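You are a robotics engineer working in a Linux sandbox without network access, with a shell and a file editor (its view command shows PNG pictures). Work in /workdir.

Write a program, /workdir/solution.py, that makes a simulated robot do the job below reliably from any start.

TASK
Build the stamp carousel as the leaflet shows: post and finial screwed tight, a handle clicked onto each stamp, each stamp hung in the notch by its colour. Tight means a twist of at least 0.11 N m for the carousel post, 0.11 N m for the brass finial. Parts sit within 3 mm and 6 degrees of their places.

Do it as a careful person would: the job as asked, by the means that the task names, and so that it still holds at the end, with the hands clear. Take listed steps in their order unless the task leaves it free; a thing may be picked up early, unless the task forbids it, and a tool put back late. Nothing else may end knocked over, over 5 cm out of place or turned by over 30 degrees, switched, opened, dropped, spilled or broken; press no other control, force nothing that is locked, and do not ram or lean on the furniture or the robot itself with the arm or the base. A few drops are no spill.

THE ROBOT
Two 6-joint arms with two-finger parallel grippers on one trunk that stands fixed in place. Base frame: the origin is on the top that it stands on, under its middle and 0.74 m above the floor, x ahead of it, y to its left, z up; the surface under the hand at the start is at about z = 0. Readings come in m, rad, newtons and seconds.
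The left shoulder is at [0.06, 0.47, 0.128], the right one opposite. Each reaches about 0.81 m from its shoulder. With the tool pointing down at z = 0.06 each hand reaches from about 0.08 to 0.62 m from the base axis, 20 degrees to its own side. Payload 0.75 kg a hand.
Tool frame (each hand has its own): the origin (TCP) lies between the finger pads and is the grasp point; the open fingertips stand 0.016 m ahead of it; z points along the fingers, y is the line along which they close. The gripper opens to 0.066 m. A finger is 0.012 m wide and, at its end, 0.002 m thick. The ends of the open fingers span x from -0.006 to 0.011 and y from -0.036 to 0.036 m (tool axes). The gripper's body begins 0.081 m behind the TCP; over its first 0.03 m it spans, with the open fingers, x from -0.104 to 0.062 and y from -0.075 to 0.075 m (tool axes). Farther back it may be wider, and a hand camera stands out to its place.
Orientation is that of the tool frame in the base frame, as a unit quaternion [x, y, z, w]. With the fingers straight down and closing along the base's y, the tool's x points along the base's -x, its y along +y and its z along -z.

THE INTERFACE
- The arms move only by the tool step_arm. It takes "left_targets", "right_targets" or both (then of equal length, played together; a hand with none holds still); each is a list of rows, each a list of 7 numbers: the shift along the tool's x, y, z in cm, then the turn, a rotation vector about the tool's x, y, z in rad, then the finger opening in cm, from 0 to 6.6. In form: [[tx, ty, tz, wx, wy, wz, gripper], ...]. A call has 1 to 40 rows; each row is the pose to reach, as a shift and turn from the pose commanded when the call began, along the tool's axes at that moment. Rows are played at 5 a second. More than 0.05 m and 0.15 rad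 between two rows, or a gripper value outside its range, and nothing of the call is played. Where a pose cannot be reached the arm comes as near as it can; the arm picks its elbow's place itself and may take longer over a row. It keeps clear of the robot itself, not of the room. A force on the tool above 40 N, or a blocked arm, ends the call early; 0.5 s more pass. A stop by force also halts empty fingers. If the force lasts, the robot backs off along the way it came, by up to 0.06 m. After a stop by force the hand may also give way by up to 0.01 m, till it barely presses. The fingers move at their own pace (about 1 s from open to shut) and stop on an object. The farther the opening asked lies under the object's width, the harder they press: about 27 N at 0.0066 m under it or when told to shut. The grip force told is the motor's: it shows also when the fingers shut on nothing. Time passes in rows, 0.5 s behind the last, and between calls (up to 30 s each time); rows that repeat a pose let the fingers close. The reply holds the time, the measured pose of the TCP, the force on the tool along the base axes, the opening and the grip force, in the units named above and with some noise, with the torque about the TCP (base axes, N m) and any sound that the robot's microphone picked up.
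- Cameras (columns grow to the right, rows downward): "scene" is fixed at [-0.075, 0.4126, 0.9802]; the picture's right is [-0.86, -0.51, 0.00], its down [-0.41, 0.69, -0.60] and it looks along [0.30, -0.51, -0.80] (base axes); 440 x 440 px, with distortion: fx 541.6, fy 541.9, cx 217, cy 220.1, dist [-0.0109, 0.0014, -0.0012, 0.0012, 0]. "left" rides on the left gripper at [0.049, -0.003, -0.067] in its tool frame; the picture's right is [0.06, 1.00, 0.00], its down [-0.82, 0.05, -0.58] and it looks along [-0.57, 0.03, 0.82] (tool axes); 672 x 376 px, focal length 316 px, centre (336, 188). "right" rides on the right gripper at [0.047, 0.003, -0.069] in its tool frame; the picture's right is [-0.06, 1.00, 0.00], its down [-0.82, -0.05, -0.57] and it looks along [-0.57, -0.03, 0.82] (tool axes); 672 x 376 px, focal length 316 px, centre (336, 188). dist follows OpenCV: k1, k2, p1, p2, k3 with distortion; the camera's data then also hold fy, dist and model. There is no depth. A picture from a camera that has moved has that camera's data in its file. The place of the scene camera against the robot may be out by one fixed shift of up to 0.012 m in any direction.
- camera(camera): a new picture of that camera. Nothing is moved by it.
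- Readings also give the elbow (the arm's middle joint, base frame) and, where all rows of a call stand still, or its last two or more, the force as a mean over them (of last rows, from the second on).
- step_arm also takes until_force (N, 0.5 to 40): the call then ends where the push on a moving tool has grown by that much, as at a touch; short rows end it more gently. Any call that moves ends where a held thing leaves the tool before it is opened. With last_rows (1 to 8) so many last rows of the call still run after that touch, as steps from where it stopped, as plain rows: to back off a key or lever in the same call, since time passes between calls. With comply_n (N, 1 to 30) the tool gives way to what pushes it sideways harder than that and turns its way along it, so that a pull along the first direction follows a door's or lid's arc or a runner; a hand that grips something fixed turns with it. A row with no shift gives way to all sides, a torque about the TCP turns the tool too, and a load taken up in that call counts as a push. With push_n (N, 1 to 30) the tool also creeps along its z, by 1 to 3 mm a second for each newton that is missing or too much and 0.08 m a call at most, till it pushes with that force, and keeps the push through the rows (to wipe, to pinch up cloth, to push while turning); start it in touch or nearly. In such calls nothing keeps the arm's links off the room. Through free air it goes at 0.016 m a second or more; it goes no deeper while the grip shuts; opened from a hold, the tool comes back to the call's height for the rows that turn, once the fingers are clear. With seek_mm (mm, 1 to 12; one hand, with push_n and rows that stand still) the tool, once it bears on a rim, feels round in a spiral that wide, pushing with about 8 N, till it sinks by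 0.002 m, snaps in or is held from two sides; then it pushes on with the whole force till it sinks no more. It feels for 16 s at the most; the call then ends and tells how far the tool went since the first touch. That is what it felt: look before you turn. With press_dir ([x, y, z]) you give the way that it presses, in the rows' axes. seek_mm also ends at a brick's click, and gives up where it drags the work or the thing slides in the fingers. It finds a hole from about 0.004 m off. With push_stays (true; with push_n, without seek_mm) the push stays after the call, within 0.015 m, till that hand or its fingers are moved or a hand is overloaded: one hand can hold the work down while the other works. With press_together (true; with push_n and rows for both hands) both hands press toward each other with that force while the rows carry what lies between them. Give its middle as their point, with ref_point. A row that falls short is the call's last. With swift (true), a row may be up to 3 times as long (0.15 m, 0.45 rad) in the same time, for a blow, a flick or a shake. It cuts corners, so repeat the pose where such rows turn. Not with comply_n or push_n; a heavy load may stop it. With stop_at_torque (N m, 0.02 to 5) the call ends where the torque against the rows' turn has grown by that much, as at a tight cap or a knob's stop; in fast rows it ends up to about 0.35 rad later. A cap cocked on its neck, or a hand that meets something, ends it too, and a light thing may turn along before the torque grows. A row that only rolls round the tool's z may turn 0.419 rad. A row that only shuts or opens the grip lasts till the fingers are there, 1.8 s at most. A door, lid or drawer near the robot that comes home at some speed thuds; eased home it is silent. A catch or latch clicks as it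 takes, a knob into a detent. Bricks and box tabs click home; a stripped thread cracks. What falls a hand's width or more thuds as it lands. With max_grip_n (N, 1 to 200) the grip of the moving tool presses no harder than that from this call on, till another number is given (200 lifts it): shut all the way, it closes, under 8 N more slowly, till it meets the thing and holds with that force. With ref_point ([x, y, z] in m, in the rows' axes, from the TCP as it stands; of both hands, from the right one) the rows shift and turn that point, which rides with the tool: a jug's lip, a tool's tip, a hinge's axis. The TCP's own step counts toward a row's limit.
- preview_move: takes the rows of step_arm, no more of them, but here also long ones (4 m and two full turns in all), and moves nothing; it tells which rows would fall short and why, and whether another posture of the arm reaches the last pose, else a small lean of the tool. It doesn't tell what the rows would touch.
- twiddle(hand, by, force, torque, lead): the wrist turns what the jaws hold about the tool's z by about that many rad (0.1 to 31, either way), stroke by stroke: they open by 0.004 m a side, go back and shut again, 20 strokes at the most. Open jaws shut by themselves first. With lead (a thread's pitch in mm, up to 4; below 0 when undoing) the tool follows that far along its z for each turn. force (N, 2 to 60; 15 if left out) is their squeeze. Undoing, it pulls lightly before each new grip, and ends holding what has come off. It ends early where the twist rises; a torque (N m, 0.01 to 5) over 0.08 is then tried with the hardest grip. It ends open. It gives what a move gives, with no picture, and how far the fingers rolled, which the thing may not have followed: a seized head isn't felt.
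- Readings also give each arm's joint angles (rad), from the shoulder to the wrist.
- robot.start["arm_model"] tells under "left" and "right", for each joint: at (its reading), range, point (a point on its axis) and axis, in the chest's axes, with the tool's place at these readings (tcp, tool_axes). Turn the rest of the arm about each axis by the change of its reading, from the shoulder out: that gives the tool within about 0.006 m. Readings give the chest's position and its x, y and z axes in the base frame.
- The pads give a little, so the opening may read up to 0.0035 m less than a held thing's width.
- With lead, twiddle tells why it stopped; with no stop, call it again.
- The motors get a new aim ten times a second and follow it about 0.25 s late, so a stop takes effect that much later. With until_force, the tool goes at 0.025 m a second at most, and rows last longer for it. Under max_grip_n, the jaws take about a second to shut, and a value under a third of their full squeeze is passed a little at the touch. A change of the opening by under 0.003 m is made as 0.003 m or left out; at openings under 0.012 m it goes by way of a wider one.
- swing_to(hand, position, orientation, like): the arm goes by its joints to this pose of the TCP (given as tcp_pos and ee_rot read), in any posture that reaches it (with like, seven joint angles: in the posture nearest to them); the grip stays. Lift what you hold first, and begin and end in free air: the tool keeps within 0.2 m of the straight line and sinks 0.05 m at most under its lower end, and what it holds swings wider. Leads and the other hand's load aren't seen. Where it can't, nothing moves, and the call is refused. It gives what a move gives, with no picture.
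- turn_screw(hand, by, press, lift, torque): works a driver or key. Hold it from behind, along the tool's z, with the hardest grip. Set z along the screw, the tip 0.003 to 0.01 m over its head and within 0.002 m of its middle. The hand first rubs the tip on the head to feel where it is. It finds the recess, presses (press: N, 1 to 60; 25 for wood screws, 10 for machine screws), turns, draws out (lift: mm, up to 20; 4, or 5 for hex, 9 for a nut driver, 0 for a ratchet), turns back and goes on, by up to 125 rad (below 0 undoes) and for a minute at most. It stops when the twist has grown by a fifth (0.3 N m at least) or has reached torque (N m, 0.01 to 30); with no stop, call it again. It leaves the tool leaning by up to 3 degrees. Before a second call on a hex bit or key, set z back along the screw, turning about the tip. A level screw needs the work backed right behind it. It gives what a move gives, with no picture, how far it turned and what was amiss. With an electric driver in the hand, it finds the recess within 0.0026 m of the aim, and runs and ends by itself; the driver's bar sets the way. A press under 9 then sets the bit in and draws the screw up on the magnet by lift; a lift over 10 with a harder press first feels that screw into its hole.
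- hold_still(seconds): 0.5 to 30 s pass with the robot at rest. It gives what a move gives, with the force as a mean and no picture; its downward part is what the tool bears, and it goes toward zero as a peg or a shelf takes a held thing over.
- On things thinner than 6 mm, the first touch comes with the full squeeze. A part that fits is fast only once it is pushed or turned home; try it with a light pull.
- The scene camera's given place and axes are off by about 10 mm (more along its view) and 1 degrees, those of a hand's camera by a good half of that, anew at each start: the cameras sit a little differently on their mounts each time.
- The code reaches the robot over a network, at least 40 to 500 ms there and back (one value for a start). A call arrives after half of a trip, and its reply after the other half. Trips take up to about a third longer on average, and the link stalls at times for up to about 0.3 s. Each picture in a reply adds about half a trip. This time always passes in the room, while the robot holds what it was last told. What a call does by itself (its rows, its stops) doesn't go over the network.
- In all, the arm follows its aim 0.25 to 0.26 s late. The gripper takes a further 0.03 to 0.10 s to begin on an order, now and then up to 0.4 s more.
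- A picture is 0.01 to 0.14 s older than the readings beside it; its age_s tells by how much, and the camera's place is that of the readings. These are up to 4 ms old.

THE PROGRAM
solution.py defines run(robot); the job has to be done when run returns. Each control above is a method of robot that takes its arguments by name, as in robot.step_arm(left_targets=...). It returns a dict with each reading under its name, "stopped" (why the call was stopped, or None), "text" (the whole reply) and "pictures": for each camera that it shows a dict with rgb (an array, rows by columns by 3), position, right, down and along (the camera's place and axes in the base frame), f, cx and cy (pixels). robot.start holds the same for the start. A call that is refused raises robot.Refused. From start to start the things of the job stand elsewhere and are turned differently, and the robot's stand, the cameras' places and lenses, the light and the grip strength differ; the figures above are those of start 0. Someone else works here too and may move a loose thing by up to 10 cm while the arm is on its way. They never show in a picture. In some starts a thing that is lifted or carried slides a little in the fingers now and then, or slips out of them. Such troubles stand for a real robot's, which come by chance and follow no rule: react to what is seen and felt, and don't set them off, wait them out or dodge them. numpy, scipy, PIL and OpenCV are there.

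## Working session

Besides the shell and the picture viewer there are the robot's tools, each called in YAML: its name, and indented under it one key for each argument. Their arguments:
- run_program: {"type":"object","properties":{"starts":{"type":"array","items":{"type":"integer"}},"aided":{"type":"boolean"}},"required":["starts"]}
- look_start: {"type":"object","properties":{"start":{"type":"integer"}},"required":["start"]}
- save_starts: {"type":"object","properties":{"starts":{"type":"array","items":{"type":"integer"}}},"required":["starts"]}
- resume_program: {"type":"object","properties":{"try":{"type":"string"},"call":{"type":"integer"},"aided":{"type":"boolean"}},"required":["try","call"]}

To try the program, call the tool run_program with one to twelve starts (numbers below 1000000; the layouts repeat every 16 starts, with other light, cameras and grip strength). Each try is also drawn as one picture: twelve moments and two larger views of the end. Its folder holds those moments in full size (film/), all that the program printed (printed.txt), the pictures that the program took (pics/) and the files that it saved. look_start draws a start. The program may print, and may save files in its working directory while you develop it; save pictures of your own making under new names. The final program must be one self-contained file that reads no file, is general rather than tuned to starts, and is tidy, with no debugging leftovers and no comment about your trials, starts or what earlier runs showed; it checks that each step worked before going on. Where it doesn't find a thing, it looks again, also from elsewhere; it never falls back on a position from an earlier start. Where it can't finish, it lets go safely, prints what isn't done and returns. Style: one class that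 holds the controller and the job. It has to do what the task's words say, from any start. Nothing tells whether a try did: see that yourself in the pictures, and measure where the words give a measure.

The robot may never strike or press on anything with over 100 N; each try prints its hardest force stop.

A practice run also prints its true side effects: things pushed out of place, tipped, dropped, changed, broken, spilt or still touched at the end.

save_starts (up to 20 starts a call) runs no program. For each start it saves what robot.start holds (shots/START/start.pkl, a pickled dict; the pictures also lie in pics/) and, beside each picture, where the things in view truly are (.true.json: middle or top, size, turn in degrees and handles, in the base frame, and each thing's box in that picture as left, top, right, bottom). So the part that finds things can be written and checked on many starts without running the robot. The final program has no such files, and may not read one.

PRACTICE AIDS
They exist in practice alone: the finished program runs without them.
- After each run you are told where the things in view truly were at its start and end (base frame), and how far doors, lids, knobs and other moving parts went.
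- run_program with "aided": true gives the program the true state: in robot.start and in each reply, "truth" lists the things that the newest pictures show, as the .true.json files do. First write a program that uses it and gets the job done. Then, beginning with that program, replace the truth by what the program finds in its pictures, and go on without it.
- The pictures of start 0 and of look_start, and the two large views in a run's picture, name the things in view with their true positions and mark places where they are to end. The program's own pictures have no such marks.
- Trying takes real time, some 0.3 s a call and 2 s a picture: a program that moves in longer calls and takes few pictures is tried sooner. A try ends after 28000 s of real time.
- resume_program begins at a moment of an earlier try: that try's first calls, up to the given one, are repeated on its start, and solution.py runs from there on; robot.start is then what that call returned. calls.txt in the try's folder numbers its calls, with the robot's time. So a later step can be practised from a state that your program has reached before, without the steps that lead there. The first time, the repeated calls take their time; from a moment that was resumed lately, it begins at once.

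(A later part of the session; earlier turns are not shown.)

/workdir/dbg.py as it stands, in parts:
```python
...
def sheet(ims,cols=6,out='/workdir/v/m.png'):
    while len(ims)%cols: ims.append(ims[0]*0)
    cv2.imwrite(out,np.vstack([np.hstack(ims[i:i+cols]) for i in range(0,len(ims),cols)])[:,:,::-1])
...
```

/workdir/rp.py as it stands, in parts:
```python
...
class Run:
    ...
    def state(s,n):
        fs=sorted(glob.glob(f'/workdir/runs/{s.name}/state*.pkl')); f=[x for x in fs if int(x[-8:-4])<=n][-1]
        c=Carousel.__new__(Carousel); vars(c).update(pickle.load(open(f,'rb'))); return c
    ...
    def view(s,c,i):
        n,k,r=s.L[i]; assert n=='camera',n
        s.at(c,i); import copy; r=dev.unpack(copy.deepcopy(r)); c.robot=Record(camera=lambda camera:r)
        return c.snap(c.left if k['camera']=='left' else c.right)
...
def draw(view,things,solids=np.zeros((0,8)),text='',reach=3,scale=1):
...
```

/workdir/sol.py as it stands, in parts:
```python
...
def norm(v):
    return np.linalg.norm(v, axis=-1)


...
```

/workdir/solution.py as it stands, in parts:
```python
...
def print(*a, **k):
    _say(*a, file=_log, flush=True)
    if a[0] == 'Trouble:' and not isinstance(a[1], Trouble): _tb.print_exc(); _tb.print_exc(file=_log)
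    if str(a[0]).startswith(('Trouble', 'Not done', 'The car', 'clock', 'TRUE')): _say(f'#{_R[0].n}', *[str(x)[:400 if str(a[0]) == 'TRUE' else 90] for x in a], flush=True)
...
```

```bash
cd /workdir && cat src/m_job.py src/j_move.py
```

```text
    # ---- the job

    def survey(self):
        views = self.tour()
        self.map_room(views)
        for view in views:
            view.image = view.free = None

    def clear_foot(self):
        """Moves away the loose parts that could not be reached under the wheel; and the foot, if it stands out of reach."""
        small, self.site = [self.post, self.finial] + self.blocks + self.handles, None
        if not self.suits(self.foot.o * FLAT):
            cells = CELLS[::5, ::5].reshape(-1, 3)
            cells = cells[self.room_at(cells, self.scene(self.foot, *small)) > .08]
            prices = norm(cells - self.foot.o) + sum(.02 * (norm(cells - thing.o) < .12) for thing in small)
            self.site = next((site for site in cells[np.argsort(prices)] if self.suits(site, .12)), None)
        for thing in small:
            least = .145 if thing.kind == 'handle' else .115 if thing is not self.post else .09 * (self.site is not None)
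            if thing.spot and norm((core_of(thing) - (self.foot.o if self.site is None else self.site)) * FLAT) < least:
                self.relocate([thing])
        if self.site is not None:
            self.relocate([self.foot])
            self.site = None

    def screw_on(self, thing):
        """Post or finial."""
        arm, (_, rest, home) = self.right, FITS[thing.kind]
        self.need(self.anchor, thing)
        if thing.seat is None:
            if thing is self.post:
                self.clear_foot()
            self.fetch([thing])
            self.insert(self.anchor)
            arm.held = None
            self.seat(thing, UP * rest)
            self.bear_down(arm)
        else:
            self.use(arm)
            arm.opening = OPEN
            self.go(arm, thing.o * FLAT + UP * (top_of(thing) + .035), facing(heading(thing.o - arm.shoulder)))
        self.screw(thing)
        self.seat(thing, UP * home)
        self.release(arm, .05, thing)
        found = self.refit(self.keep(self.snap(arm)), thing, .009, (12, 8, 5, 3, 2))
        if plain(found, .7) and found.o[2] > rest - .001:
            raise Trouble(f'the {thing.kind} has not gone down its thread')
        thing.done = True

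    def put_wheel_on(self):
        arm = self.right
        self.need(self.anchor, self.wheel)
        if self.wheel.seat is None:
            self.use(arm)
            arm.opening = OPEN
            self.go(arm, *self.grip_over(hold_of('wheel'), self.foot))
            view = self.keep(self.snap(arm))
            post = self.spot(view, self.post)
            tip = (post.o + post.a * .1 - view.eye) @ view.R
            self.fetch([self.wheel])
            place_camera(view)
            self.thread_wheel(view.eye + view.R @ tip, view.chain.R)
            self.release(arm, .05)
            self.seat(self.wheel, UP * FITS['wheel'][2])
            self.spot(self.keep(self.snap(arm)), self.wheel)
        self.wheel.done = True

    def handle_of(self, block):
        return next((handle for handle in self.handles if handle.block is block), None)

    def make_stamp(self, block):
        """Stands a handle on a block."""
        arm = self.right
        for _ in range(3):
            over = Record(o=block.o + UP * BLOCK_TOP, a=UP)
            if upright(block) and block.o[2] < .005 and self.best_grip(arm, hold_of('handle'), over, self.scene(block), 1.6):
                break
            self.relocate([block])
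        loose = [handle for handle in self.handles if handle.known and not handle.block]
        if not loose:
            raise Trouble('no handle can be found')
        self.fetch(loose)
        handle = arm.held.thing
        self.insert(block)
        place = self.release(arm, .04)
        handle.block, block.done = block, False
        self.put(handle, place.o * FLAT + UP * BLOCK_TOP)

    def check_notches(self, view):
        """Sees how well the hung stamps sit, as far as this picture shows them."""
        shift = self.spot(view, self.wheel).o - self.wheel.o
        for handle in self.handles:
            found = handle.seat is not None and self.refit(view, handle, .008, (10, 6, 3, 2))
            if found and found.shown > .6:
                miss = (core_of(found) - shift - core_of(handle)) * FLAT
                handle.done = found.score > .5 and norm(miss) < .0022 and norm(found.a[:2]) < .07

    def inspect(self):
        """Looks down on the wheel from two sides."""
        arm = self.right
        self.need(self.wheel)
        self.use(arm)
        arm.opening = OPEN
        for toward in heading(self.wheel.o - arm.shoulder) + np.array([-1.2, 1.2]):
            self.go(arm, self.wheel.o * FLAT - level(toward) * .04 + UP * .2, facing(toward, -.15))
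            self.check_notches(self.keep(self.snap(arm)))

    def hang(self, handle):
        """Takes a stamp by its head, slides it into the notch of its colour and lets it down; or rights one that sits badly."""
        arm, scene, options = self.right, self.scene(handle, handle.block), []
        for hold in (hold_of('handle', lean) for lean in np.radians([0, 15, -15, 28, -28])):
            give = self.notch_grip(handle, hold)
            take = give if handle.seat is not None else upright(handle) and self.best_grip(arm, hold, handle, scene, 4)
            if take and give:
                options.append((take.cost + give.cost + 2 * abs(hold.lean), take, give))
        if not options and handle.seat is None:
            return self.relocate([handle])
        if not options:
            raise Trouble('the notch is out of reach')
        _, take, give = min(options, key=lambda option: option[0])
        if handle.seat is None:
            self.pick(take)
            give = self.notch_grip(handle, arm.held) or give
            self.go(arm, give.p, give.R)
        else:
            take.p, take.place = take.p + handle.o - take.place.o, handle
            self.pick(take, .005)
        self.slide_in(handle)
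        self.lower_held(arm, NOTCH[2] - .002)
        self.release(arm, .04)
        self.seat(handle, notch_of(handle.block.kind))
        self.check_notches(self.keep(self.snap(arm)))

    def add_stamp(self, block):
        for _ in range(6):
            self.need(self.wheel, block)
            handle = self.handle_of(block)
            if not handle:
                self.make_stamp(block)
            elif handle.done:
                return
            elif upright(handle) and not block.done:
                self.click(handle)
            else:
                self.hang(handle)
        raise Trouble(f'the {block.kind} stamp is not hung yet')

    def free_hands(self):
        """Backs both hands out of what they were doing, and empties them."""
        for arm in self.arms:
            if arm.held:
                self.grip(arm, 0)
                retreat, arm.held.retreat = arm.held.retreat, None
                if retreat:
                    self.line(arm, *retreat, .01)
                self.set_down(arm, True)
            elif not arm.parked:
                self.grip(arm, max(arm.opening, arm.width + .012))
                self.rise(arm, .04)

    def attempt(self, step, tries=6):
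        """Does a step. After any trouble the hands are freed and the table is looked over before anything else is done."""
        for count in range(min(tries, self.patience)):
            self.whim = level(2.4 * count) * (.4 if count else 0)
            try:
                if self.shaken:
                    self.free_hands()
                    if self.views:
                        self.review()
                self.shaken = False
                step()
                return True
            except Exception as trouble:
                print('Trouble:', trouble)
                self.shaken, self.patience = True, self.patience - 1
        return False

    def withdraw(self):
        """Empties the hands and takes them clear, whatever has happened."""
        for count in range(5):
            try:
                for arm in self.arms:
                    if arm.held and count > 2:
                        self.release(arm, OPEN)
                if self.shaken:
                    self.free_hands()
                for arm in self.arms:
                    self.park(arm)
                return
            except Exception as trouble:
                print('Trouble:', trouble)
                self.shaken = True

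    def build(self):
        """The leaflet's steps in their order."""
        frame = self.survey, partial(self.screw_on, self.post), self.put_wheel_on, partial(self.screw_on, self.finial)
        if all(self.attempt(step) for step in frame):
            for _ in range(3):
                if self.attempt(self.inspect) and all(handle.done for handle in self.handles):
                    break
                for block in self.blocks:
                    self.attempt(partial(self.add_stamp, block))

    def run(self):
        self.build()
        self.withdraw()
        undone = [f'the {thing.kind}' for thing in self.parts[1:4] if not thing.done]
        undone += [f'the {block.kind} stamp' for block in self.blocks if not any(h.done and h.block is block for h in self.handles)]
        print('Not done: ' + ', '.join(undone) if undone else 'The carousel is built.')


def run(robot):
    Carousel(robot).run()
    # ---- moving

    def send(self, arm, rows, **options):
        """Plays rows, and tells why they ended early if they did."""
        rows = [[*map(float, row), min(6.6, 100 * float(arm.opening))] for row in rows]
        self.read(self.robot.step_arm(**{arm.name + '_targets': rows}, **options))
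        arm.parked = False
        stop = self.reply['stopped'] or 'out of reach' in self.reply['text'] and 'out of reach'
        if stop:
            arm.aim = arm.q + slack(arm, arm.q)[0]
        if arm.held and arm.width < .5 * PARTS[arm.held.kind].width[0]:
            hold, arm.held = arm.held, None
            raise Trouble(f'the {hold.kind} has slipped out of the hand')
        return stop

    def command(self, arm, aims):
        """Plays these aims for the joints."""
        aims = subdivide(arm, [arm.aim] + aims, .047, .142)
        for first in range(0, len(aims), 40):
            start, batch = forward(arm, arm.aim), aims[first:first + 40]
            arm.aim, chains = batch[-1], [forward(arm, aim) for aim in batch]
            stop = self.send(arm, [np.r_[(chain.p - start.p) @ start.R * 100, rotvec(start.R.T @ chain.R)] for chain in chains])
            if stop:
                arm.stops.append(arm.q)
                raise Trouble(f'the {arm.name} arm was stopped: {stop}')

    def play(self, arm, path, touching=False):
        """Takes the joints through these postures, aiming beyond each by what they are known to trail."""
        first, last, aims = arm.q, arm.q, [arm.aim]
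        for q in path:
            moved = abs(q - last) > .001
            arm.side, last = np.where(moved, np.sign(q - last), arm.side), np.where(moved, q, last)
            sag, friction = slack(arm, q)
            aims.append(np.where(moved, q + sag + arm.side * friction, aims[-1]))
        self.command(arm, aims[1:] + aims[-1:])
        if not touching:
            sag, friction = slack(arm, arm.q)
            lag = arm.aim - arm.q - sag
            miss = lag - np.where(abs(arm.q - first) > .004, arm.side * friction, np.clip(lag, -friction, friction))
            arm.aim = arm.aim - miss + np.clip(.7 * miss, -.006, .006)

    def line(self, arm, p, R, step=.02, touching=False):
        """Takes the tool straight to a pose."""
        now = true_chain(arm, arm.q)
        turn = rotvec(now.R.T @ R)
        shares = np.linspace(0, 1, int(max(norm(p - now.p) / step, norm(turn) / .12)) + 2)[1:]
        path = [solve(arm, now.p + (p - now.p) * share, now.R @ rotation(turn * share)) for share in shares]
        if any(q is None for q in path) or abs(np.diff([arm.q] + path, axis=0)).max() > 1:
            raise Trouble(f'the {arm.name} arm cannot reach along a line')
        self.play(arm, path, touching)

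    def settle(self, arm, p, R, tolerance=.001, tries=3, step=.02):
        """Goes to a pose and corrects what the arm falls short by; tells what is left."""
        for _ in range(tries):
            self.line(arm, p, R, step)
            miss = true_chain(arm, arm.q).p - p
            if norm(miss) < tolerance:
                break
        return miss

    def rise(self, arm, height, step=.02):
        """Lifts the tool between the pads, by less where the arm does not reach."""
        now = true_chain(arm, arm.q)
        for share in (1, .7, .4):
            p = now.p + way_out(arm, now.p, now.R) * height * share
            if solve(arm, p, now.R) is not None:
                return self.line(arm, p, now.R, step)

    def wiggle(self, arm, radius):
        """Bears down lightly and moves the tool to and fro, so that what it holds finds its way."""
        now = true_chain(arm, arm.q)
        path = [solve(arm, now.p - UP * .003 + offset * radius, now.R) for offset in np.r_[SPIRAL[1:], SPIRAL[:1]].repeat(2, 0)]
        self.play(arm, [q for q in path if q is not None], touching=True)

    def raised(self, arm, q, height, lean):
        """The posture with the tool lifted to this height; drawn toward the shoulder, or leaning away from it, as far as need be."""
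        now = true_chain(arm, q)
        inward = unit((arm.shoulder - now.p) * FLAT)
        for pull in np.arange(0, .2, .01):
            lifted = solve(arm, now.p + UP * max(0, height - now.p[2]) + inward * pull * (not lean),
                           rotation(cross(UP, inward) * pull * 4 * lean) @ now.R)
            if lifted is not None and lifted[2] > min(q[2] - .01, .5) and abs(lifted - q).max() < 1.5:
                return lifted
        return q

    def route(self, arm, goal):
        """The corners of the lowest way to a posture that keeps the hand, and what it holds, clear of everything."""
        scene = self.scene()
        carried = [np.c_[hold.o + PARTS[hold.kind].rims @ turning(UP, hold.a).T, np.full(len(PARTS[hold.kind].rims), .004)]
                   for hold in self.load(arm)]
        balls = np.concatenate([hand_balls(round(1000 * (arm.width if arm.held else arm.opening)))] + carried)
        ends = [true_chain(arm, q) for q in (arm.q, goal)]
        spare = [self.gaps(scene, chain, balls) - .003 for chain in ends]

        def margin(corners):
            least = np.inf
            for chain in (true_chain(arm, q) for q in subdivide(arm, corners, .02, .15)):
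                needed = np.min([gaps + .3 * norm(chain.p - end.p) for gaps, end in zip(spare, ends)] + [0 * spare[0] + .022], axis=0)
                least = min(least, (self.gaps(scene, chain, balls) - needed).min())
            return least

        ways, chance = [np.array([arm.q, arm.q, goal, goal])], np.random.default_rng(0)
        margins = [margin(ways[0])]
        for lean in (False, True):
            for height in min(end.p[2] for end in ends) + mm([30, 60, 90, 120, 160, 200]):
                if max(margins) < 0:
                    ways.append(np.array([arm.q, self.raised(arm, arm.q, height, lean), self.raised(arm, goal, height, lean), goal]))
                    margins.append(margin(ways[-1]))
        for corner in (1, 2) * 60:
            if max(margins) < -.005:
                way = ways[np.argmax(margins)].copy()
                way[corner] = np.clip(way[corner] + chance.normal(0, .08, 6), *arm.limits.T)
                if way[corner, [2, 4]].min() > .35:
                    ways.append(way)
                    margins.append(margin(way))
        return ways[np.argmax(margins)]

    def travel(self, arm, goal):
        corners = self.route(arm, goal)
        legs = [subdivide(arm, leg, .04, .135) for leg in zip(corners, corners[1:]) if abs(leg[1] - leg[0]).max() > 1e-3]
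        if legs:
            self.play(arm, [q for leg in legs for q in leg + leg[-1:]][:-1])

    def go(self, arm, p, R):
        goal = solve(arm, p, R)
        if goal is None:
            raise Trouble(f'the {arm.name} arm cannot reach a pose')
        self.travel(arm, goal)

    def park(self, arm):
        if not arm.parked:
            self.travel(arm, station(arm, REST[arm.name]))
            arm.parked = True

    def use(self, arm):
        """Gets the other arm out of this one's way."""
        self.park(self.arms[1 - arm.index])

    def grip(self, arm, opening):
        arm.opening = opening
        self.send(arm, [np.zeros(6)])

    def roll(self, arm, angle, sink=0., step=.4, **options):
        """Turns the tool about its own z, and moves it along z."""
        arm.aim = arm.aim + [0, 0, 0, 0, 0, angle]
        shares = np.linspace(0, 1, int(abs(angle) / step) + 2)[1:]
        return self.send(arm, np.outer(shares, [0, 0, 100 * sink, 0, 0, angle]), **options)

    def press(self, arm, *forces):
        """Presses straight down with the fingertips with these forces in turn, by aiming each joint beyond where it stands."""
        chain, (sag, friction) = forward(arm, arm.q), slack(arm, arm.q)
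        levers = -cross(chain.axes, chain.p + chain.R[:, 2] * .016 - chain.points)[:, 2]
        self.command(arm, [arm.q + sag + GIVE * levers * force + friction * np.clip(levers * force / 2, -.6, .6) for force in forces])
```

```bash
cd /workdir && cat rp.py cs.py replay.py lg.sh && ls | head -150 | tr '\n' ' '; ls runs 2>/dev/null | tail -20
```

```text
"""offline look at a run: R=Run('026_start0'); c=R.state(99); v=R.view(c,108)"""
import pickle,glob,dev
from sol import *
import sol
from dbg import crop,sheet
np.set_printoptions(precision=1,suppress=True,linewidth=220)
class Run:
    def __init__(s,name):
        s.name=name; s.L=[]
        with open(f'/workdir/runs/{name}/log.pkl','rb') as f:
            while True:
                try: s.L.append(pickle.load(f))
                except Exception: break
    def state(s,n):
        fs=sorted(glob.glob(f'/workdir/runs/{s.name}/state*.pkl')); f=[x for x in fs if int(x[-8:-4])<=n][-1]
        c=Carousel.__new__(Carousel); vars(c).update(pickle.load(open(f,'rb'))); return c
    def at(s,c,i):
        j=i
        while 'right_joint angles' not in s.L[j][2]: j-=1
        c.read(s.L[j][2])
    def view(s,c,i):
        n,k,r=s.L[i]; assert n=='camera',n
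        s.at(c,i); import copy; r=dev.unpack(copy.deepcopy(r)); c.robot=Record(camera=lambda camera:r)
        return c.snap(c.left if k['camera']=='left' else c.right)
    def truth(s,i,name):
        while True:
            t=[t for t in s.L[i][2].get('truth',[]) if name in t['name']]
            if t: return t
            i-=1
def draw(view,things,solids=np.zeros((0,8)),text='',reach=3,scale=1):
    im=cv2.resize(view.image,None,fx=scale,fy=scale,interpolation=cv2.INTER_CUBIC); free=cv2.resize(view.free,None,fx=scale,fy=scale)
    im[(free==0)&(np.indices(free.shape).sum(0)%8==0)]=(255,255,0)
    for th in things:
        P,N=outline(PARTS[th.kind].profile,th.o,th.a,view.eye,.003); u=project(view,P); n=unit((N@view.R)[:,:2]); sh=in_view(view,u)&~hidden(P,view.eye,solids)
        off,con,inn=edges(view,u,n,PARTS[th.kind].paint,reach)
        for p,e,s,c in zip(u*scale+(scale-1)/2,(u+n*off[:,None])*scale+(scale-1)/2,sh,con):
            if s: cv2.circle(im,tuple(int(i) for i in p.round()),1,(255,0,255),-1); cv2.circle(im,tuple(int(i) for i in e.round()),1,(0,255,255) if c>.5 else (0,0,255),-1)
    im=im[::-1,::-1].copy(); cv2.putText(im,text,(2,12),0,.42,(255,255,255),3); cv2.putText(im,text,(2,12),0,.42,(0,0,0),1); return im
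import sys,types,pickle,glob
from rp import *
sys.modules.setdefault('old',sol)
def cases(pattern='026*'):
    for f in sorted(glob.glob(f'/tmp/cases_{pattern}.pkl')):
        for d in pickle.load(open(f,'rb')):
            d.setdefault('run',f[11:-4]); yield d
def view_of(d):
    v=Record(**d['view']); v.image=cv2.imdecode(v.png,1); v.free=cv2.imdecode(v.freepng,0); return v
def holder(d):
    c=Carousel.__new__(Carousel); v=view_of(d)
    h=Record(**vars(d['last'])); h.first=Record(**vars(d['first'])); h.thing=Record(block=d['block'] and Record(kind=d['block'])); v.arm=Record(held=h,name=v.hand); return c,v
def truth_near(d,name,p):
    T=[t for t in d['truth'] if name in t['name']]
    return min(T,key=lambda t:norm(np.subtract(t['centre'],p))) if T else None
"""replay.py run : replays a run with its own solution.py and saves every measure_hold / spot case to /tmp/cases_<run>.pkl"""
import sys,pickle,copy,dev,types,numpy as np,os
name=sys.argv[1]; src=open(f'/workdir/runs/{name}/solution.py').read(); tail=src[src.index('SCRIPT='):] if 'SCRIPT=' in src else ''
src=src.split('# ======== development trace')[0]; M=types.ModuleType('old'); exec(src,M.__dict__); exec(tail.split('SCRIPT=',1)[0]+'' ,M.__dict__) if 0 else None
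import re
SCRIPT=eval(re.findall(r'^SCRIPT=(.*)$',open(f'/workdir/runs/{name}/solution.py').read(),re.M)[-1]); RESUME=eval(re.findall(r'^RESUME=(.*)$',open(f'/workdir/runs/{name}/solution.py').read(),re.M)[-1])
class End(BaseException): pass
class Fake:
    class Refused(Exception): pass
    def __init__(s):
        s.f=open(f'/workdir/runs/{name}/log.pkl','rb'); s.n=0; s.truth=[]; s.start=dev.unpack(pickle.load(s.f)[2])
    def __getattr__(s,call):
        def f(**kw):
            try: n,k,r=pickle.load(s.f)
            except Exception: raise End()
            s.n+=1
            if n!=call: print('diverged at',s.n,n,call); raise End()
            s.truth=r.get('truth') or s.truth
            return dev.unpack(r)
        return f
R=Fake(); c=M.Carousel(R); cases=[]
import cv2
def light(v):
    d={k:x for k,x in vars(v).items() if k not in('arm','image','free','sightings')}; d=copy.deepcopy(d); d['hand']=v.arm.name; d['png']=cv2.imencode('.png',v.image)[1]; d['freepng']=cv2.imencode('.png',v.free)[1]; return d
def plain(t): return t and M.Record(kind=t.kind,o=np.array(t.o),a=np.array(t.a))
mh=M.Carousel.measure_hold; sp=M.Carousel.spot
def measure_hold(self,view):
    h=view.arm.held; d=dict(what='hold',n=R.n,view=light(view),first=plain(h.first),last=plain(h),block=h.thing.block and h.thing.block.kind,truth=R.truth,things=[plain(t) for t in self.things],yaw=self.wheel_yaw)
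    r=mh(self,view); d['result']=plain(r); cases.append(d); return r
def spot(self,view,thing):
    d=dict(what='spot',n=R.n,view=light(view),thing=plain(thing),held=[plain(h) for h in self.load(view.arm)],truth=R.truth,things=[plain(t) for t in self.things if t is not thing],yaw=self.wheel_yaw,result=None); cases.append(d)
    r=sp(self,view,thing); d['result']=plain(r); return r
M.Carousel.measure_hold=measure_hold; M.Carousel.spot=spot
try:
    if RESUME: vars(c).update(pickle.load(open(RESUME,'rb'))); c.read(R.start); c.survey=lambda:None
    exec(SCRIPT,M.__dict__,dict(c=c))
except End: pass
pickle.dump(cases,open(f'/tmp/cases_{name}.pkl','wb')); print(name,R.n,len(cases))
# lg.sh run a b [exclude regex]
awk -v a=$2 -v b=$3 '{n=$1; if (substr(n,1,1)=="#") {sub("#","",n); cur=n+0}; if (cur>=a && cur<=b) print}' runs/$1/trace.log | grep -v "${4:-put }" | cut -c1-${W:-190}
__pycache__ an1.py an2.py an3.pkl an3.py an4.py an5.py an6.py an7.pkl an7.py an8.py an9.py build.py cs.py ctl.py d1.py d10.py d2.py d3.pkl d3.py d4.pkl d4.py d5.py d6.py d7.py d8.py d9.py dbg.py dev.py e1.py e2.py e3.py e4.py e5.py e6.py e7.py e8.py ed.py exp.py f1.py f10.py f11.py f12.py f13.py f14.py f15.py f16.py f17.py f18.py f2.py f3.py f4.py f5.py f6.py f7.py f8.py f9.py g1.py g2.py kin.py lg.sh lint.py mk.py mont.py p1.py pics pp.sh replay.py rp.py runs shots sol.py solution.py src src_026 src_027 src_old start0 t1.py t2.py t3.py t4.py t5.py t6.py t7.py t8.py t9.py tr.py trace.txt v vis.py 027_start1
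027_start12
027_start13
027_start14
027_start15
028_start15
028_start3
028_start8
029_start18
029_start19
029_start20
029_start21
029_start22
029_start23
029_start24
029_start25
029_start26
029_start27
029_start29
029_start31
```

```bash
cd /workdir && export OMP_NUM_THREADS=1 OPENBLAS_NUM_THREADS=1; (for s in 25 19 21 24 26 27; do python3 replay.py 029_start$s; done > /tmp/r1.txt 2>&1 &) ; (for s in 20 23 31 18 22 29; do python3 replay.py 029_start$s; done > /tmp/r2.txt 2>&1 &); for s in 19 20 21 23 24 25 26 27 31; do echo == $s; grep -n -i "trouble" runs/029_start$s/trace.log | cut -c1-150; done; cat trace.txt | head -80
```

```text
== 19
372:Trouble: the handle is not where it was
560:Trouble: the handle is not where it was
== 20
68:Trouble: the wheel cannot be found
74:Trouble: the wheel cannot be found
81:Trouble: the wheel cannot be found
88:Trouble: the wheel cannot be found
289:Trouble: the handle is not where it was
459:Trouble: the handle is not where it was
== 21
403:Trouble: the handle is not where it was
579:Trouble: the handle is not where it was
== 23
141:Trouble: the finial could not be set down as planned
153:Trouble: the fingers have missed the finial
427:Trouble: the wheel has been turned
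580:Trouble: the handle has slipped out of the hand
== 24
388:Trouble: the handle is not where it was
== 25
268:Trouble: the yellow could not be set down as planned
449:Trouble: the blue is not where it was
575:Trouble: the right arm cannot reach along a line
704:Trouble: the handle does not go onto the blue
816:Trouble: the handle does not go onto the blue
889:Trouble: the right arm cannot reach along a line
1001:Trouble: the handle does not go onto the blue
1211:Trouble: the blue is not where it was
1319:Trouble: the handle does not go onto the blue
1433:Trouble: the blue is not where it was
== 26
414:Trouble: the blue is not where it was
== 27
82:Trouble: the wheel is not where it was
== 31
135:Trouble: the finial is not where it was
541:Trouble: the handle has slipped out of the hand


# ======== development trace (not part of the final program)
import pickle as _pk, time as _tm, traceback as _tb
_log = open('trace.log', 'w'); _say = print
def print(*a, **k):
    _say(*a, file=_log, flush=True)
    if a[0] == 'Trouble:' and not isinstance(a[1], Trouble): _tb.print_exc(); _tb.print_exc(file=_log)
    if str(a[0]).startswith(('Trouble', 'Not done', 'The car', 'clock', 'TRUE')): _say(f'#{_R[0].n}', *[str(x)[:400 if str(a[0]) == 'TRUE' else 90] for x in a], flush=True)
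_R = []
np.set_printoptions(precision=1, suppress=True, linewidth=250, sign=' ')
class _Rec:
    def __init__(s, robot):
        s.r = robot; s.start = robot.start; s.Refused = robot.Refused; s.f = open('log.pkl', 'wb'); s.n = 0; s.truth = []; s.dump('start', {}, robot.start); _R.append(s)
    def dump(s, n, k, r):
        r = dict(r); pics = {}
        for key, p in (r.get('pictures') or {}).items():
            p = dict(p); p['png'] = cv2.imencode('.png', p.pop('rgb')[:, :, ::-1])[1].tobytes(); pics[key] = p
        r['pictures'] = pics; _pk.dump((n, k, r), s.f); s.f.flush()
    def __getattr__(s, name):
        def call(**kw):
            s.n += 1; r = getattr(s.r, name)(**kw); s.dump(name, kw, r); s.truth = r.get('truth') or s.truth
            if name != 'camera':
                t = r['text'].split('chest axes')[-1].split('\n')[1:] + [l for l in r['text'].split('\n') if 'out of reach' in l]; t = [l for l in t if not l.startswith('truth') and not l.startswith('stops so far')]
                if t: print(f'      #{s.n} TEXT', ' / '.join(t)[:330])
            return r
        return call
_depth = [0]
def _t(x):
    if isinstance(x, np.ndarray): return str(x * 1e3) if x.shape == (3,) else ''
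    if isinstance(x, (float, np.floating)): return f'{x * 1e3:.1f}'
    if isinstance(x, list): return '[' + ','.join(_t(y) for y in x) + ']'
    if hasattr(x, 'image'): return ''
    if hasattr(x, 'shoulder'): return x.name[0].upper()
    if hasattr(x, 'hold'): return f'{x.arm.name[0].upper()} {_t(x.place)} lean{np.degrees(x.hold.lean):.0f} skew{x.hold.skew} price{x.hold.price:.1f} c{x.cost:.1f} open{x.opening * 1e3:.0f}'
    if hasattr(x, 'kind'): return f'{x.kind}{x.o * 1e3}' + (f'a{x.a * 100}' if x.a[2] < .9995 else '') + (f's{x.score:.2f}/{x.shown:.1f}' if hasattr(x, 'score') else '')
    return '' if x is None else str(x)
def _wrap(name, before, after=None):
    f = getattr(Carousel, name)
    def g(self, *a, **k):
        head = lambda: f"{'  ' * _depth[0]}#{self.robot.n} t{self.reply['clock']:.0f} {name} " + ' '.join(_t(x) for x in a)
        if before:
            print(head(), flush=True)
        _depth[0] += 1
        try: r = f(self, *a, **k)
        finally: _depth[0] -= 1
        if after: print(head(), '->', after(self, a, r), flush=True)
        return r
    setattr(Carousel, name, g)
def _ckpt(name):
    f = getattr(Carousel, name)
    def g(self, *a):
        _pk.dump({k: v for k, v in vars(self).items() if k != 'robot'}, open(f'state{self.robot.n:04d}.pkl', 'wb')); return f(self, *a)
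    setattr(Carousel, name, g)
_res = lambda c, a, r: _t(r)
for _n in 'survey clear_foot screw_on put_wheel_on make_stamp hang add_stamp free_hands review click screw tighten insert thread_wheel slide_in relocate place_held wiggle let_go pick inspect forget check_seat'.split(): _wrap(_n, True)
for _n in 'spot lower settle release'.split(): _wrap(_n, False, _res)
_wrap('measure_hold', False, lambda c, a, r: f'{_t(r)} in hand {(a[0].arm.held.o + a[0].arm.held.a * PARTS[r.kind].grasp[0]) * 1e3} w{a[0].arm.width * 1e3:.1f} {"" if a[0].arm.held.seen else "UNSEEN"}')
_wrap('put', False, lambda c, a, r: '')
def _true(c):
    T = c.robot.truth; w = [t for t in T if 'wheel' in t['name']]; out = []
    for k, colour in enumerate(COLOURS):
        for t in T:
            if w and t['name'] == colour + ' stamp block' and t['centre'][2] > .04:
                d = (np.subtract(t['centre'], w[0]['centre'])) @ rot_z(np.radians(w[0]['yaw'] - 90 + 60 * k)) * 1e3
                out.append(f"{colour[:3]} r{d[0]:.0f} t{d[1]:.0f} z{d[2]:.0f} tilt{t.get('tilt')}")
    return '; '.join(out)
_wrap('check_notches', False, lambda c, a, r: f'yaw {np.degrees(c.wheel_yaw):.1f} ' + ' '.join(f"{h.block.kind[:3]}:{int(h.done)}" + (f"{_t(Record(kind='', o=(core_of(f) - core_of(h)) * FLAT, a=f.a, score=f.score, shown=f.shown))}" if f else '') for h in c.handles if h.seat is not None for f in [c.refit(a[0], h, .008, (10, 6, 3, 2))]) + ' TRUE ' + _true(c))
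_wrap('roll', False, lambda c, a, r: f"q5 {a[0].q[5]:.2f} tq {c.reply['right_torque'][2]} {true_chain(a[0], a[0].q).p * 1e3} F{c.reply['right_contact_force']} w{a[0].width * 1e3:.1f}")
_wrap('press', False, lambda c, a, r: f"{true_chain(a[0], a[0].q).p * 1e3} F{c.reply[a[0].name + '_contact_force']}")
for _n in 'screw_on put_wheel_on inspect make_stamp hang click free_hands'.split(): _ckpt(_n)
def run(robot):
    c = Carousel(_Rec(robot)); t0 = _tm.process_time()
    try:
        if RESUME:
            vars(c).update(_pk.load(open(RESUME, 'rb'))); [vars(a).setdefault('stops', []) for a in c.arms]; c.read(robot.start); c.survey = lambda: None
        exec(SCRIPT)
    except Exception: _tb.print_exc(); _tb.print_exc(file=_log)
    if robot.start.get('truth'): c.robot.camera(camera='scene'); print('TRUE', _true(c))
    print('clock', c.reply['clock'], 'cpu', round(_tm.process_time() - t0), 'calls', c.robot.n)
```

```bash
cd /workdir && sed -n 360,395p runs/029_start19/trace.log | cut -c1-170; echo; sed -n 548,575p runs/029_start19/trace.log | cut -c1-170; echo; sed -n 50,100p runs/029_start20/trace.log | cut -c1-170
```

```text
        #477 t650 spot  handle[ 456.5  189.4    9.5]a[ 95.6  28.5   7.3] -> handle[ 456.7  189.    11.5]a[ 95.8  28.5   2.2]s0.94/0.9
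        #479 t653 settle L [ 504.7  201.9   54. ]  1.5 2 -> [-0.7  0.1 -1.2]
        #482 t657 settle L [ 504.7  201.4   20. ]  1.5 3 12.0 -> [ 0.1  0.8  0.7]
        #483 t658 forget handle[   -0.    -0. -1000.]a[ 95.6  28.5   7.3]
      #484 t659 place_held L True
        #486 t667 measure_hold  -> handle[ 172.9 -111.2   19.9] in hand [  2.1   0.   13.9] w24.8 UNSEEN
        #488 t670 settle L [ 184.  -102.5   53.9]  1.5 2 12.0 -> [-0.9 -0.4  0.4]
        #490 t672 lower L 48.9 -> 3.4
          #491 t673 press L 0 -> [ 184.1 -104.5   52.9] F[0.5, -1.1, -2.4]
        #493 t676 release L 40.0 -> handle[ 174.5 -111.6    1.4]
        #493 t676 put handle[ 174.5 -111.6    0. ] [ 174.5 -111.6    0. ] [    0.     0.  1000.] -> 
    #494 t676 pick R handle[ 174.5 -111.6    0. ] lean0 skew0.0 price0.0 c0.0 open40
Trouble: the handle is not where it was
#497 t685 free_hands 
#499 t688 review 
  #533 t738 forget handle[ 169.2 -108.3   -0. ]
  #533 t738 check_seat [,,,,,,,,,,,,,,,] handle[ 333.3 -236.8   66.8] [ 58.    0.   66.8]
    #533 t738 forget handle[ 333.3 -236.8   66.8]
  #533 t738 check_seat [,,,,,,,,,,,,,,,] handle[ 389.6 -223.2   66.8] [ 29.   50.2  66.8]
    #533 t738 forget handle[ 389.6 -223.2   66.8]
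  #533 t738 put handle[165.4 -99.4  10. ]a[ 77.3 -63.2   5.7] [165.4 -99.4  10.6] [ 772.8 -632.    56.8] -> 
#533 t738 add_stamp green[ 191.6 -245.5   -0. ]
  #533 t738 make_stamp green[ 191.6 -245.5   -0. ]
    #533 t738 relocate [handle[165.4 -99.4  10. ]a[ 77.3 -63.2   5.7],handle[ 399.6   52.4   19. ]a[ 94.  -33.1   8.8],handle[505.4  -4.8  20.4]a[ 34.3 -92.1 -18.3],handl
      #533 t738 pick R handle[165.4 -99.4  10. ]a[ 77.3 -63.2   5.7] lean90 skew0 price0.0 c-0.3 open40
        #535 t747 spot  handle[165.  -99.3  10.9]a[ 78.2 -62.3   3.7] -> handle[164.9 -99.2  10.1]a[ 78.2 -62.3   4. ]s0.99/1.0
        #536 t749 settle R [ 195.5 -124.7   54.2]  1.5 2 -> [ 0.8  0.4 -0.1]
        #537 t750 settle R [ 195.9 -124.2   21.2]  1.5 3 12.0 -> [ 0.3 -0.6  1.1]
        #538 t752 forget handle[   -0.    -0. -1000.]a[ 78.2 -62.3   3.7]
      #539 t753 place_held R False
        #541 t759 measure_hold  -> handle[ 227.4 -299.5   30.4]a[ 69.9 -71.1   7.8] in hand [ 1.9 -0.1  8.8] w23.4 
        #542 t760 settle R [ 258.  -328.5   24.1]  1.5 2 12.0 -> [-0.8 -0.1 -0.6]
        #543 t762 lower R 19.1 -> 0.5
          #544 t762 press R 0 -> [ 257.1 -328.8   19.6] F[-1.4, -0.3, 2.9]
        #546 t765 release R 40.0 -> handle[ 228.6 -299.8    7.9]a[ 70.5 -70.6   7. ]
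        #546 t765 put handle[ 228.6 -299.8    9.4]a[ 70.5 -70.5   7. ] [ 228.6 -299.8    9.4] [ 705.4 -705.4   69.8] -> 

        #718 t995 settle R [ 521.4    0.6   58.6]  1.5 2 -> [-1.  -0.5 -1.2]
        #721 t998 settle R [ 515.5    6.2   24.3]  1.5 3 12.0 -> [-1.6 -0.5 -1.9]
        #722 t999 forget handle[   -0.    -0. -1000.]a[ 83.8  50.8 -19.8]
      #723 t1001 place_held R False
        #725 t1009 measure_hold  -> handle[ 229.  -299.6   28.4]a[ 70.9 -70.1   7.1] in hand [  0.2   0.   10.1] w25.5 UNSEEN
        #726 t1011 settle R [ 256.4 -325.7   23.8]  1.5 2 12.0 -> [-1.1 -0.3 -0.1]
        #728 t1013 lower R 18.8 -> 2.9
          #729 t1014 press R 0 -> [ 255.9 -327.2   21.9] F[1.0, 1.8, 1.6]
        #731 t1017 release R 40.0 -> handle[ 229.1 -301.    10.1]a[ 70.7 -70.3   7.5]
        #731 t1017 put handle[ 229.1 -301.     9.4]a[ 70.5 -70.5   7. ] [ 229.1 -301.     9.4] [ 705.4 -705.4   69.8] -> 
    #732 t1017 relocate [handle[505.2  -4.4  20.2]a[ 34.3 -92.1 -18.3],handle[ 229.1 -301.     9.4]a[ 70.5 -70.5   7. ]]
      #732 t1017 pick R handle[ 229.1 -301.     9.4]a[ 70.5 -70.5   7. ] lean45 skew0 price0.0 c0.8 open40
Trouble: the handle is not where it was
#734 t1026 free_hands 
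#736 t1029 review 
  #770 t1079 put handle[499.9  -5.   20.3]a[ 51.2 -84.  -17.8] [499.9  -5.   19.6] [ 511.7 -840.5 -178.3] -> 
  #770 t1079 forget handle[ 232.9 -299.6    8.5]a[ 59.6 -79.8   9.2]
  #770 t1079 check_seat [,,,,,,,,,,,,,,,] handle[ 406.7 -170.5   66.8] [-29.   50.2  66.8]
    #770 t1079 forget handle[ 406.7 -170.5   66.8]
  #770 t1079 check_seat [,,,,,,,,,,,,,,,] handle[ 368.9 -126.5   66.8] [-58.    0.   66.8]
    #770 t1079 forget handle[ 368.9 -126.5   66.8]
  #770 t1079 check_seat [,,,,,,,,,,,,,,,] handle[ 330.4 -235.9   66.8] [ 58.    0.   66.8]
    #770 t1079 forget handle[ 330.4 -235.9   66.8]
  #770 t1079 check_seat [,,,,,,,,,,,,,,,] handle[ 387.4 -225.2   66.8] [ 29.   50.2  66.8]
    #770 t1079 forget handle[ 387.4 -225.2   66.8]
  #770 t1079 put handle[ 247.6 -292.8    8.8]a[ 25.9 -96.2   8.3] [ 247.6 -292.8    9.4] [ 258.7 -962.4   83.5] -> 
#770 t1079 add_stamp purple[227.3 -78.7  -0. ]
  #770 t1079 make_stamp purple[227.3 -78.7  -0. ]

    #79 t115 settle R [ 249.9 -160.5   88. ]  1.5 -> [-0.2 -0.4 -0.7]
    #82 t121 roll R 5481.0 1.1 -> q5 2.74 tq 0.01 [ 250.3 -160.9   86.1] F[-2.0, -3.8, 11.9] w20.4
    #83 t122 press R 0 -> [ 250.3 -160.7   86.4] F[1.2, 0.6, 6.0]
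    #85 t127 roll R -5488.0 -> q5 -2.74 tq 0.0 [ 250.9 -159.8   86.2] F[0.7, -0.3, 0.7] w35.6
    #86 t127 spot  foot[ 250.5 -159.8   -0. ] -> foot[ 251.  -159.8    0. ]s1.00/0.3
    #88 t130 settle R [ 250.2 -160.4   88. ]  1.5 -> [ 0.5  0.5 -0.5]
      #91 TEXT stopped in row 12 (right hand): the torque grew by the amount asked; the commanded pose is now the measured one
    #91 t135 roll R 5492.0 1.1 -> q5 1.17 tq -0.14 [ 250.6 -159.2   86.4] F[-0.3, -1.1, 3.0] w20.4
    #91 t135 tighten post[ 250.5 -159.8   31.2]
      #92 t136 press R 0 -> [ 250.6 -159.2   86.4] F[0.0, 1.7, 0.5]
      #94 t138 roll R -661.0 -> q5 0.50 tq 0.02 [ 250.5 -159.1   86.4] F[-0.5, 0.3, -0.6] w34.4
      #95 t138 spot  foot[ 250.6 -159.7   -0. ] -> foot[ 251.2 -159.1    0.1]s0.99/0.3
      #98 t141 settle R [ 252.  -158.6   88. ]  1.5 -> [ 0.1  0.7  0.7]
      #101 t144 roll R 100.0 -> q5 0.56 tq 0.21 [ 252.7 -158.2   89.4] F[-1.7, -4.3, 15.4] w21.6
      #102 t146 roll R 100.0 -> q5 0.66 tq 0.26 [ 253.  -158.4   89.4] F[-0.6, -2.3, 14.6] w21.6
    #103 t146 press R 0 -> [ 252.5 -158.1   89.4] F[-0.3, -0.6, 0.5]
  #105 t150 release R 50.0 post[ 250.6 -159.7   26. ] -> post[ 250.6 -159.7   26. ]
#106 t150 put_wheel_on 
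Trouble: the wheel cannot be found
#106 t150 free_hands 
#108 t152 review 
  #142 t200 check_seat [,,,,,,,,,,,,,,,] wheel[   -0.    -0. -1000.] [  0.   0.  96.]
    #142 t200 forget wheel[   -0.    -0. -1000.]
#142 t200 put_wheel_on 
Trouble: the wheel cannot be found
#142 t200 free_hands 
#144 t205 review 
  #176 t250 put handle[ 493.    56.7   20.4]a[-93.6 -34.9   4.8] [ 493.    56.7   20.7] [-935.8 -349.1   48.2] -> 
  #176 t250 check_seat [,,,,,,,,,,,,,,] wheel[   -0.    -0. -1000.] [  0.   0.  96.]
    #176 t250 forget wheel[   -0.    -0. -1000.]
#176 t250 put_wheel_on 
Trouble: the wheel cannot be found
#176 t250 free_hands 
#178 t256 review 
  #212 t308 put handle[ 475.8  123.9   20.8]a[-61.5 -78.8   3.9] [ 475.8  123.9   20.7] [-614.9 -787.6   38.7] -> 
  #212 t308 check_seat [,,,,,,,,,,,,,,,] wheel[   -0.    -0. -1000.] [  0.   0.  96.]
    #212 t308 forget wheel[   -0.    -0. -1000.]
#212 t308 put_wheel_on 
Trouble: the wheel cannot be found
#212 t308 free_hands 
#214 t314 review 
  #248 t363 check_seat [,,,,,,,,,,,,,,,] wheel[   -0.    -0. -1000.] [  0.   0.  96.]
    #248 t363 forget wheel[   -0.    -0. -1000.]
  #248 t363 put wheel[ 387.9 -398.2    0. ] [ 387.9 -398.2    0.6] [    3.1     0.2  1000. ] -> 
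#248 t363 put_wheel_on 
  #250 t368 spot  post[ 251.4 -158.7   26. ] -> post[ 249.2 -159.    25.9]s0.75/1.0
  #250 t368 pick R wheel[ 387.9 -398.2    0. ] lean0 skew0.0 price0.0 c-0.3 open44
    #252 t371 spot  wheel[ 387.8 -398.3    0. ] -> wheel[ 388.3 -398.4    1.5]s0.92/6.8
    #253 t373 settle R [ 385.8 -398.    57. ]  1.5 2 -> [-1.1 -0.4 -0.3]
    #255 t375 settle R [ 385.8 -398.    27. ]  1.5 3 12.0 -> [-0.1 -1.3 -0.2]
    #256 t376 forget wheel[   -0.    -0. -1000.]
```

```bash
cd /workdir && cat /tmp/r1.txt /tmp/r2.txt; for s in 20 21 24 26 27 31; do echo == $s; grep -B9 "^Trouble.*not where" runs/029_start$s/trace.log | grep -v "press \|put \|settle" | cut -c1-170; done
```

```text
== 20
      #500 t690 place_held L True
        #502 t696 measure_hold  -> yellow[ 383.5 -138.1   19.8] in hand [ 2.6 -0.1  8.5] w34.4 
        #506 t700 lower L 17.7 -> 2.6
        #509 t704 release L 50.0 -> yellow[ 387.5 -142.3    0.7]
    #510 t704 relocate [handle[351.9 -34.2  10.5]a[-95.6  28.9   4.4],handle[508.1 -89.1  11.2]a[-80.6 -59.    3.8],handle[ 496.4   57.3   21. ]a[-92.9 -36.5   5.4],handl
      #510 t704 pick R handle[ 496.4   57.3   21. ]a[-92.9 -36.5   5.4] lean52 skew0 price0.0 c1.1 open40
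Trouble: the handle is not where it was
--
        #723 t979 forget handle[   -0.    -0. -1000.]a[-80.7 -59.    3.6]
      #724 t980 place_held R True
        #726 t986 measure_hold  -> handle[ 323.8 -348.1   21.2] in hand [ 2.8  0.   8.9] w24.8 UNSEEN
        #730 t991 lower R 47.6 -> 2.8
        #733 t994 release R 40.0 -> handle[ 325.3 -350.3    0.9]
    #734 t994 pick R handle[ 325.3 -350.3    0. ] lean0 skew0.0 price0.0 c0.0 open40
Trouble: the handle is not where it was
== 21
    #529 t690 lower R 116.6 -> 1.9
    #532 t694 release R 40.0 -> handle[ 414.5 -174.3   66.7]
      #533 t694 spot  wheel[ 370.9 -136.5   96. ] -> wheel[ 370.7 -136.4   97.9]s0.89/4.9
    #533 t694 check_notches  -> yaw -162.2 yel:1 gre:1[-1.6  0.6 -0. ]s0.99/0.8 red:1[ 0.2  0.6  0. ]s0.99/0.3 TRUE red r57 t-2 z-47 tilt1; yel r56 t-1 z-48 tilt1; gre r5
#533 t694 add_stamp blue[285.5  27.4  -0.2]
  #533 t694 make_stamp blue[285.5  27.4  -0.2]
    #533 t694 relocate [handle[ 368.1  228.    10.5]a[ 41.8 -90.7   5. ],handle[ 370.6   84.2   10.3]a[ 54.8 -77.9  30.4],handle[ 505.6  130.9   20.4]a[-53.7 -84.2   4.8]
      #533 t694 pick R handle[ 370.6   84.2   10.3]a[ 54.8 -77.9  30.4] lean52 skew0 price0.0 c0.8 open40
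Trouble: the handle is not where it was
--
        #758 t1014 measure_hold  -> handle[184.8 -56.   27.8]a[ 70.6  70.5   7.1] in hand [ 3.3  0.5  8.8] w24.9 
        #760 t1016 lower L 19.2 -> 4.5
        #763 t1020 release L 40.0 -> handle[185.4 -56.3  12.2]a[ 70.3  70.8   6.3]
    #764 t1020 relocate [handle[185.4 -56.3   9.4]a[ 70.5  70.5   7. ]]
      #764 t1020 pick R handle[185.4 -56.3   9.4]a[ 70.5  70.5   7. ] lean-59 skew0 price0.0 c0.2 open40
Trouble: the handle is not where it was
== 24
        #494 t627 measure_hold  -> handle[217.7 -97.1  21.8]a[  4.8   3.4  99.8] in hand [ 3.1 -0.3  9.1] w24.3 
        #497 t631 lower R 46.2 -> 3.9
        #500 t634 release R 40.0 -> handle[219.4 -94.9   1.9]
    #501 t634 pick R handle[219.4 -94.9   0. ] lean0 skew0.0 price0.0 c0.0 open40
      #503 t636 spot  handle[219.4 -94.9   0. ] -> handle[214.7 -84.6  -0.8]s0.93/1.0
Trouble: the handle is not where it was
== 26
        #547 t728 release R 40.0 -> handle[218.1 -50.7   0.4]
    #548 t728 pick R handle[218.1 -50.7   0. ] lean0 skew0.0 price0.0 c0.0 open40
      #550 t731 spot  handle[217.7 -50.8   0. ] -> handle[218.1 -50.5   0.1]s0.96/1.0
      #553 t736 forget handle[   -0.    -0. -1000.]
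    #554 t737 insert blue[ 184.1 -135.9   -0.1]
      #556 t740 measure_hold  -> handle[ 183.4 -133.7   45.1] in hand [ 3.3 -0.   7.2] w23.2 
Trouble: the blue is not where it was
== 27
      #106 t177 roll R 100.0 -> q5 0.64 tq 0.24 [ 213.1 -146.1   87.2] F[-1.7, -2.6, 9.9] w20.9
      #107 t178 roll R 100.0 -> q5 0.75 tq 0.27 [ 213.2 -146.1   87.1] F[-1.8, -2.2, 11.9] w20.9
  #110 t183 release R 50.0 post[ 215.4 -148.3   26. ] -> post[ 215.4 -148.3   26. ]
#111 t183 put_wheel_on 
  #113 t185 spot  post[ 212.8 -146.5   26. ] -> post[ 213.9 -146.4   25.7]s0.68/1.0
  #113 t185 pick R wheel[ 363.9 -360.4    0. ] lean0 skew0.0 price0.0 c0.0 open44
Trouble: the wheel is not where it was
== 31
    #176 t277 lower R 112.2 -> 10.9
    #177 t277 measure_hold  -> wheel[ 205.1 -153.8   96.8] in hand [ 3.1  0.1  9.3] w29.0 
  #180 t282 release R 50.0 -> wheel[ 205.1 -153.8   96.8]
  #181 t282 spot  wheel[ 205.3 -154.1   96. ] -> wheel[ 205.4 -153.8   96.9]s0.94/6.3
#181 t282 screw_on finial[ 131.4 -367.8    0. ]
  #181 t282 relocate [finial[ 131.4 -367.8    0. ]]
    #181 t282 pick R finial[ 131.4 -367.8    0. ] lean15 skew0 price0.0 c2.4 open39
Trouble: the finial is not where it was
```

```bash
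cd /workdir && export OMP_NUM_THREADS=1 OPENBLAS_NUM_THREADS=1; cat > h1.py <<'E'
from rp import *
import sys
ims=[]
for spec in sys.argv[2:]:
    run,n,name=spec.split(':'); R=Run(run if '_' in run else '029_start'+run); n=int(n)
    c=R.state(n)
    for i in ([n] if R.L[n][0]=='camera' else []):
        v=R.view(c,i); T=[t for t in R.L[i][2].get('truth',[]) if name in t['name']]
        T.sort(key=lambda t:norm(np.subtract(t['centre'],v.chain.p)))
        print(spec,(v.chain.p*1e3),[(np.round(np.array(t['centre'])*1e3),t.get('tilt'),t.get('yaw')) for t in T[:1]])
        ims.append(cv2.resize(draw(v,[],text=spec),None,fx=.66,fy=.66,interpolation=cv2.INTER_AREA))
sheet(ims,int(sys.argv[1]))
E
python3 h1.py 3 19:486:handle 19:494:handle 19:497:handle 19:725:handle 19:732:handle 19:734:handle 20:513:handle 20:726:handle 20:734:handle 21:535:handle 21:758:handle 21:764:handle
```

```text
19:486:handle [ 182.2 -103.2   70.7] [(array([ 175., -104.,   48.]), 19, 30.0)]
19:494:handle [ 183.9 -105.    88.7] [(array([ 190., -115.,   12.]), 85, 49.0)]
19:497:handle [ 173.7 -110.   104.5] [(array([ 190., -115.,   12.]), 85, 49.0)]
19:725:handle [ 256.1 -325.5   39.9] [(array([ 261., -316.,   29.]), 84, -167.0)]
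19:732:handle [ 255.1 -328.2   55.8] [(array([ 259., -317.,   12.]), 85, -167.0)]
19:734:handle [ 269.9 -343.9   67.5] [(array([ 259., -317.,   12.]), 85, -167.0)]
20:513:handle [440.8  38.   80.4] [(array([472.,  28.,  18.]), 71, -58.0)]
20:726:handle [ 326.1 -341.6   70.8] [(array([ 317., -350.,   50.]), 18, 54.0)]
20:734:handle [ 327.8 -344.1   86.8] [(array([ 302., -350.,   12.]), 85, 74.0)]
21:535:handle [390.3  38.3  87.4] [(array([317.,  39.,  11.]), 86, 172.0)]
21:758:handle [218.3 -23.9  39.6] [(array([210., -26.,  43.]), 144, -78.0)]
21:764:handle [220.  -26.9  60.5] [(array([184., -30.,  12.]), 85, -95.0)]
```

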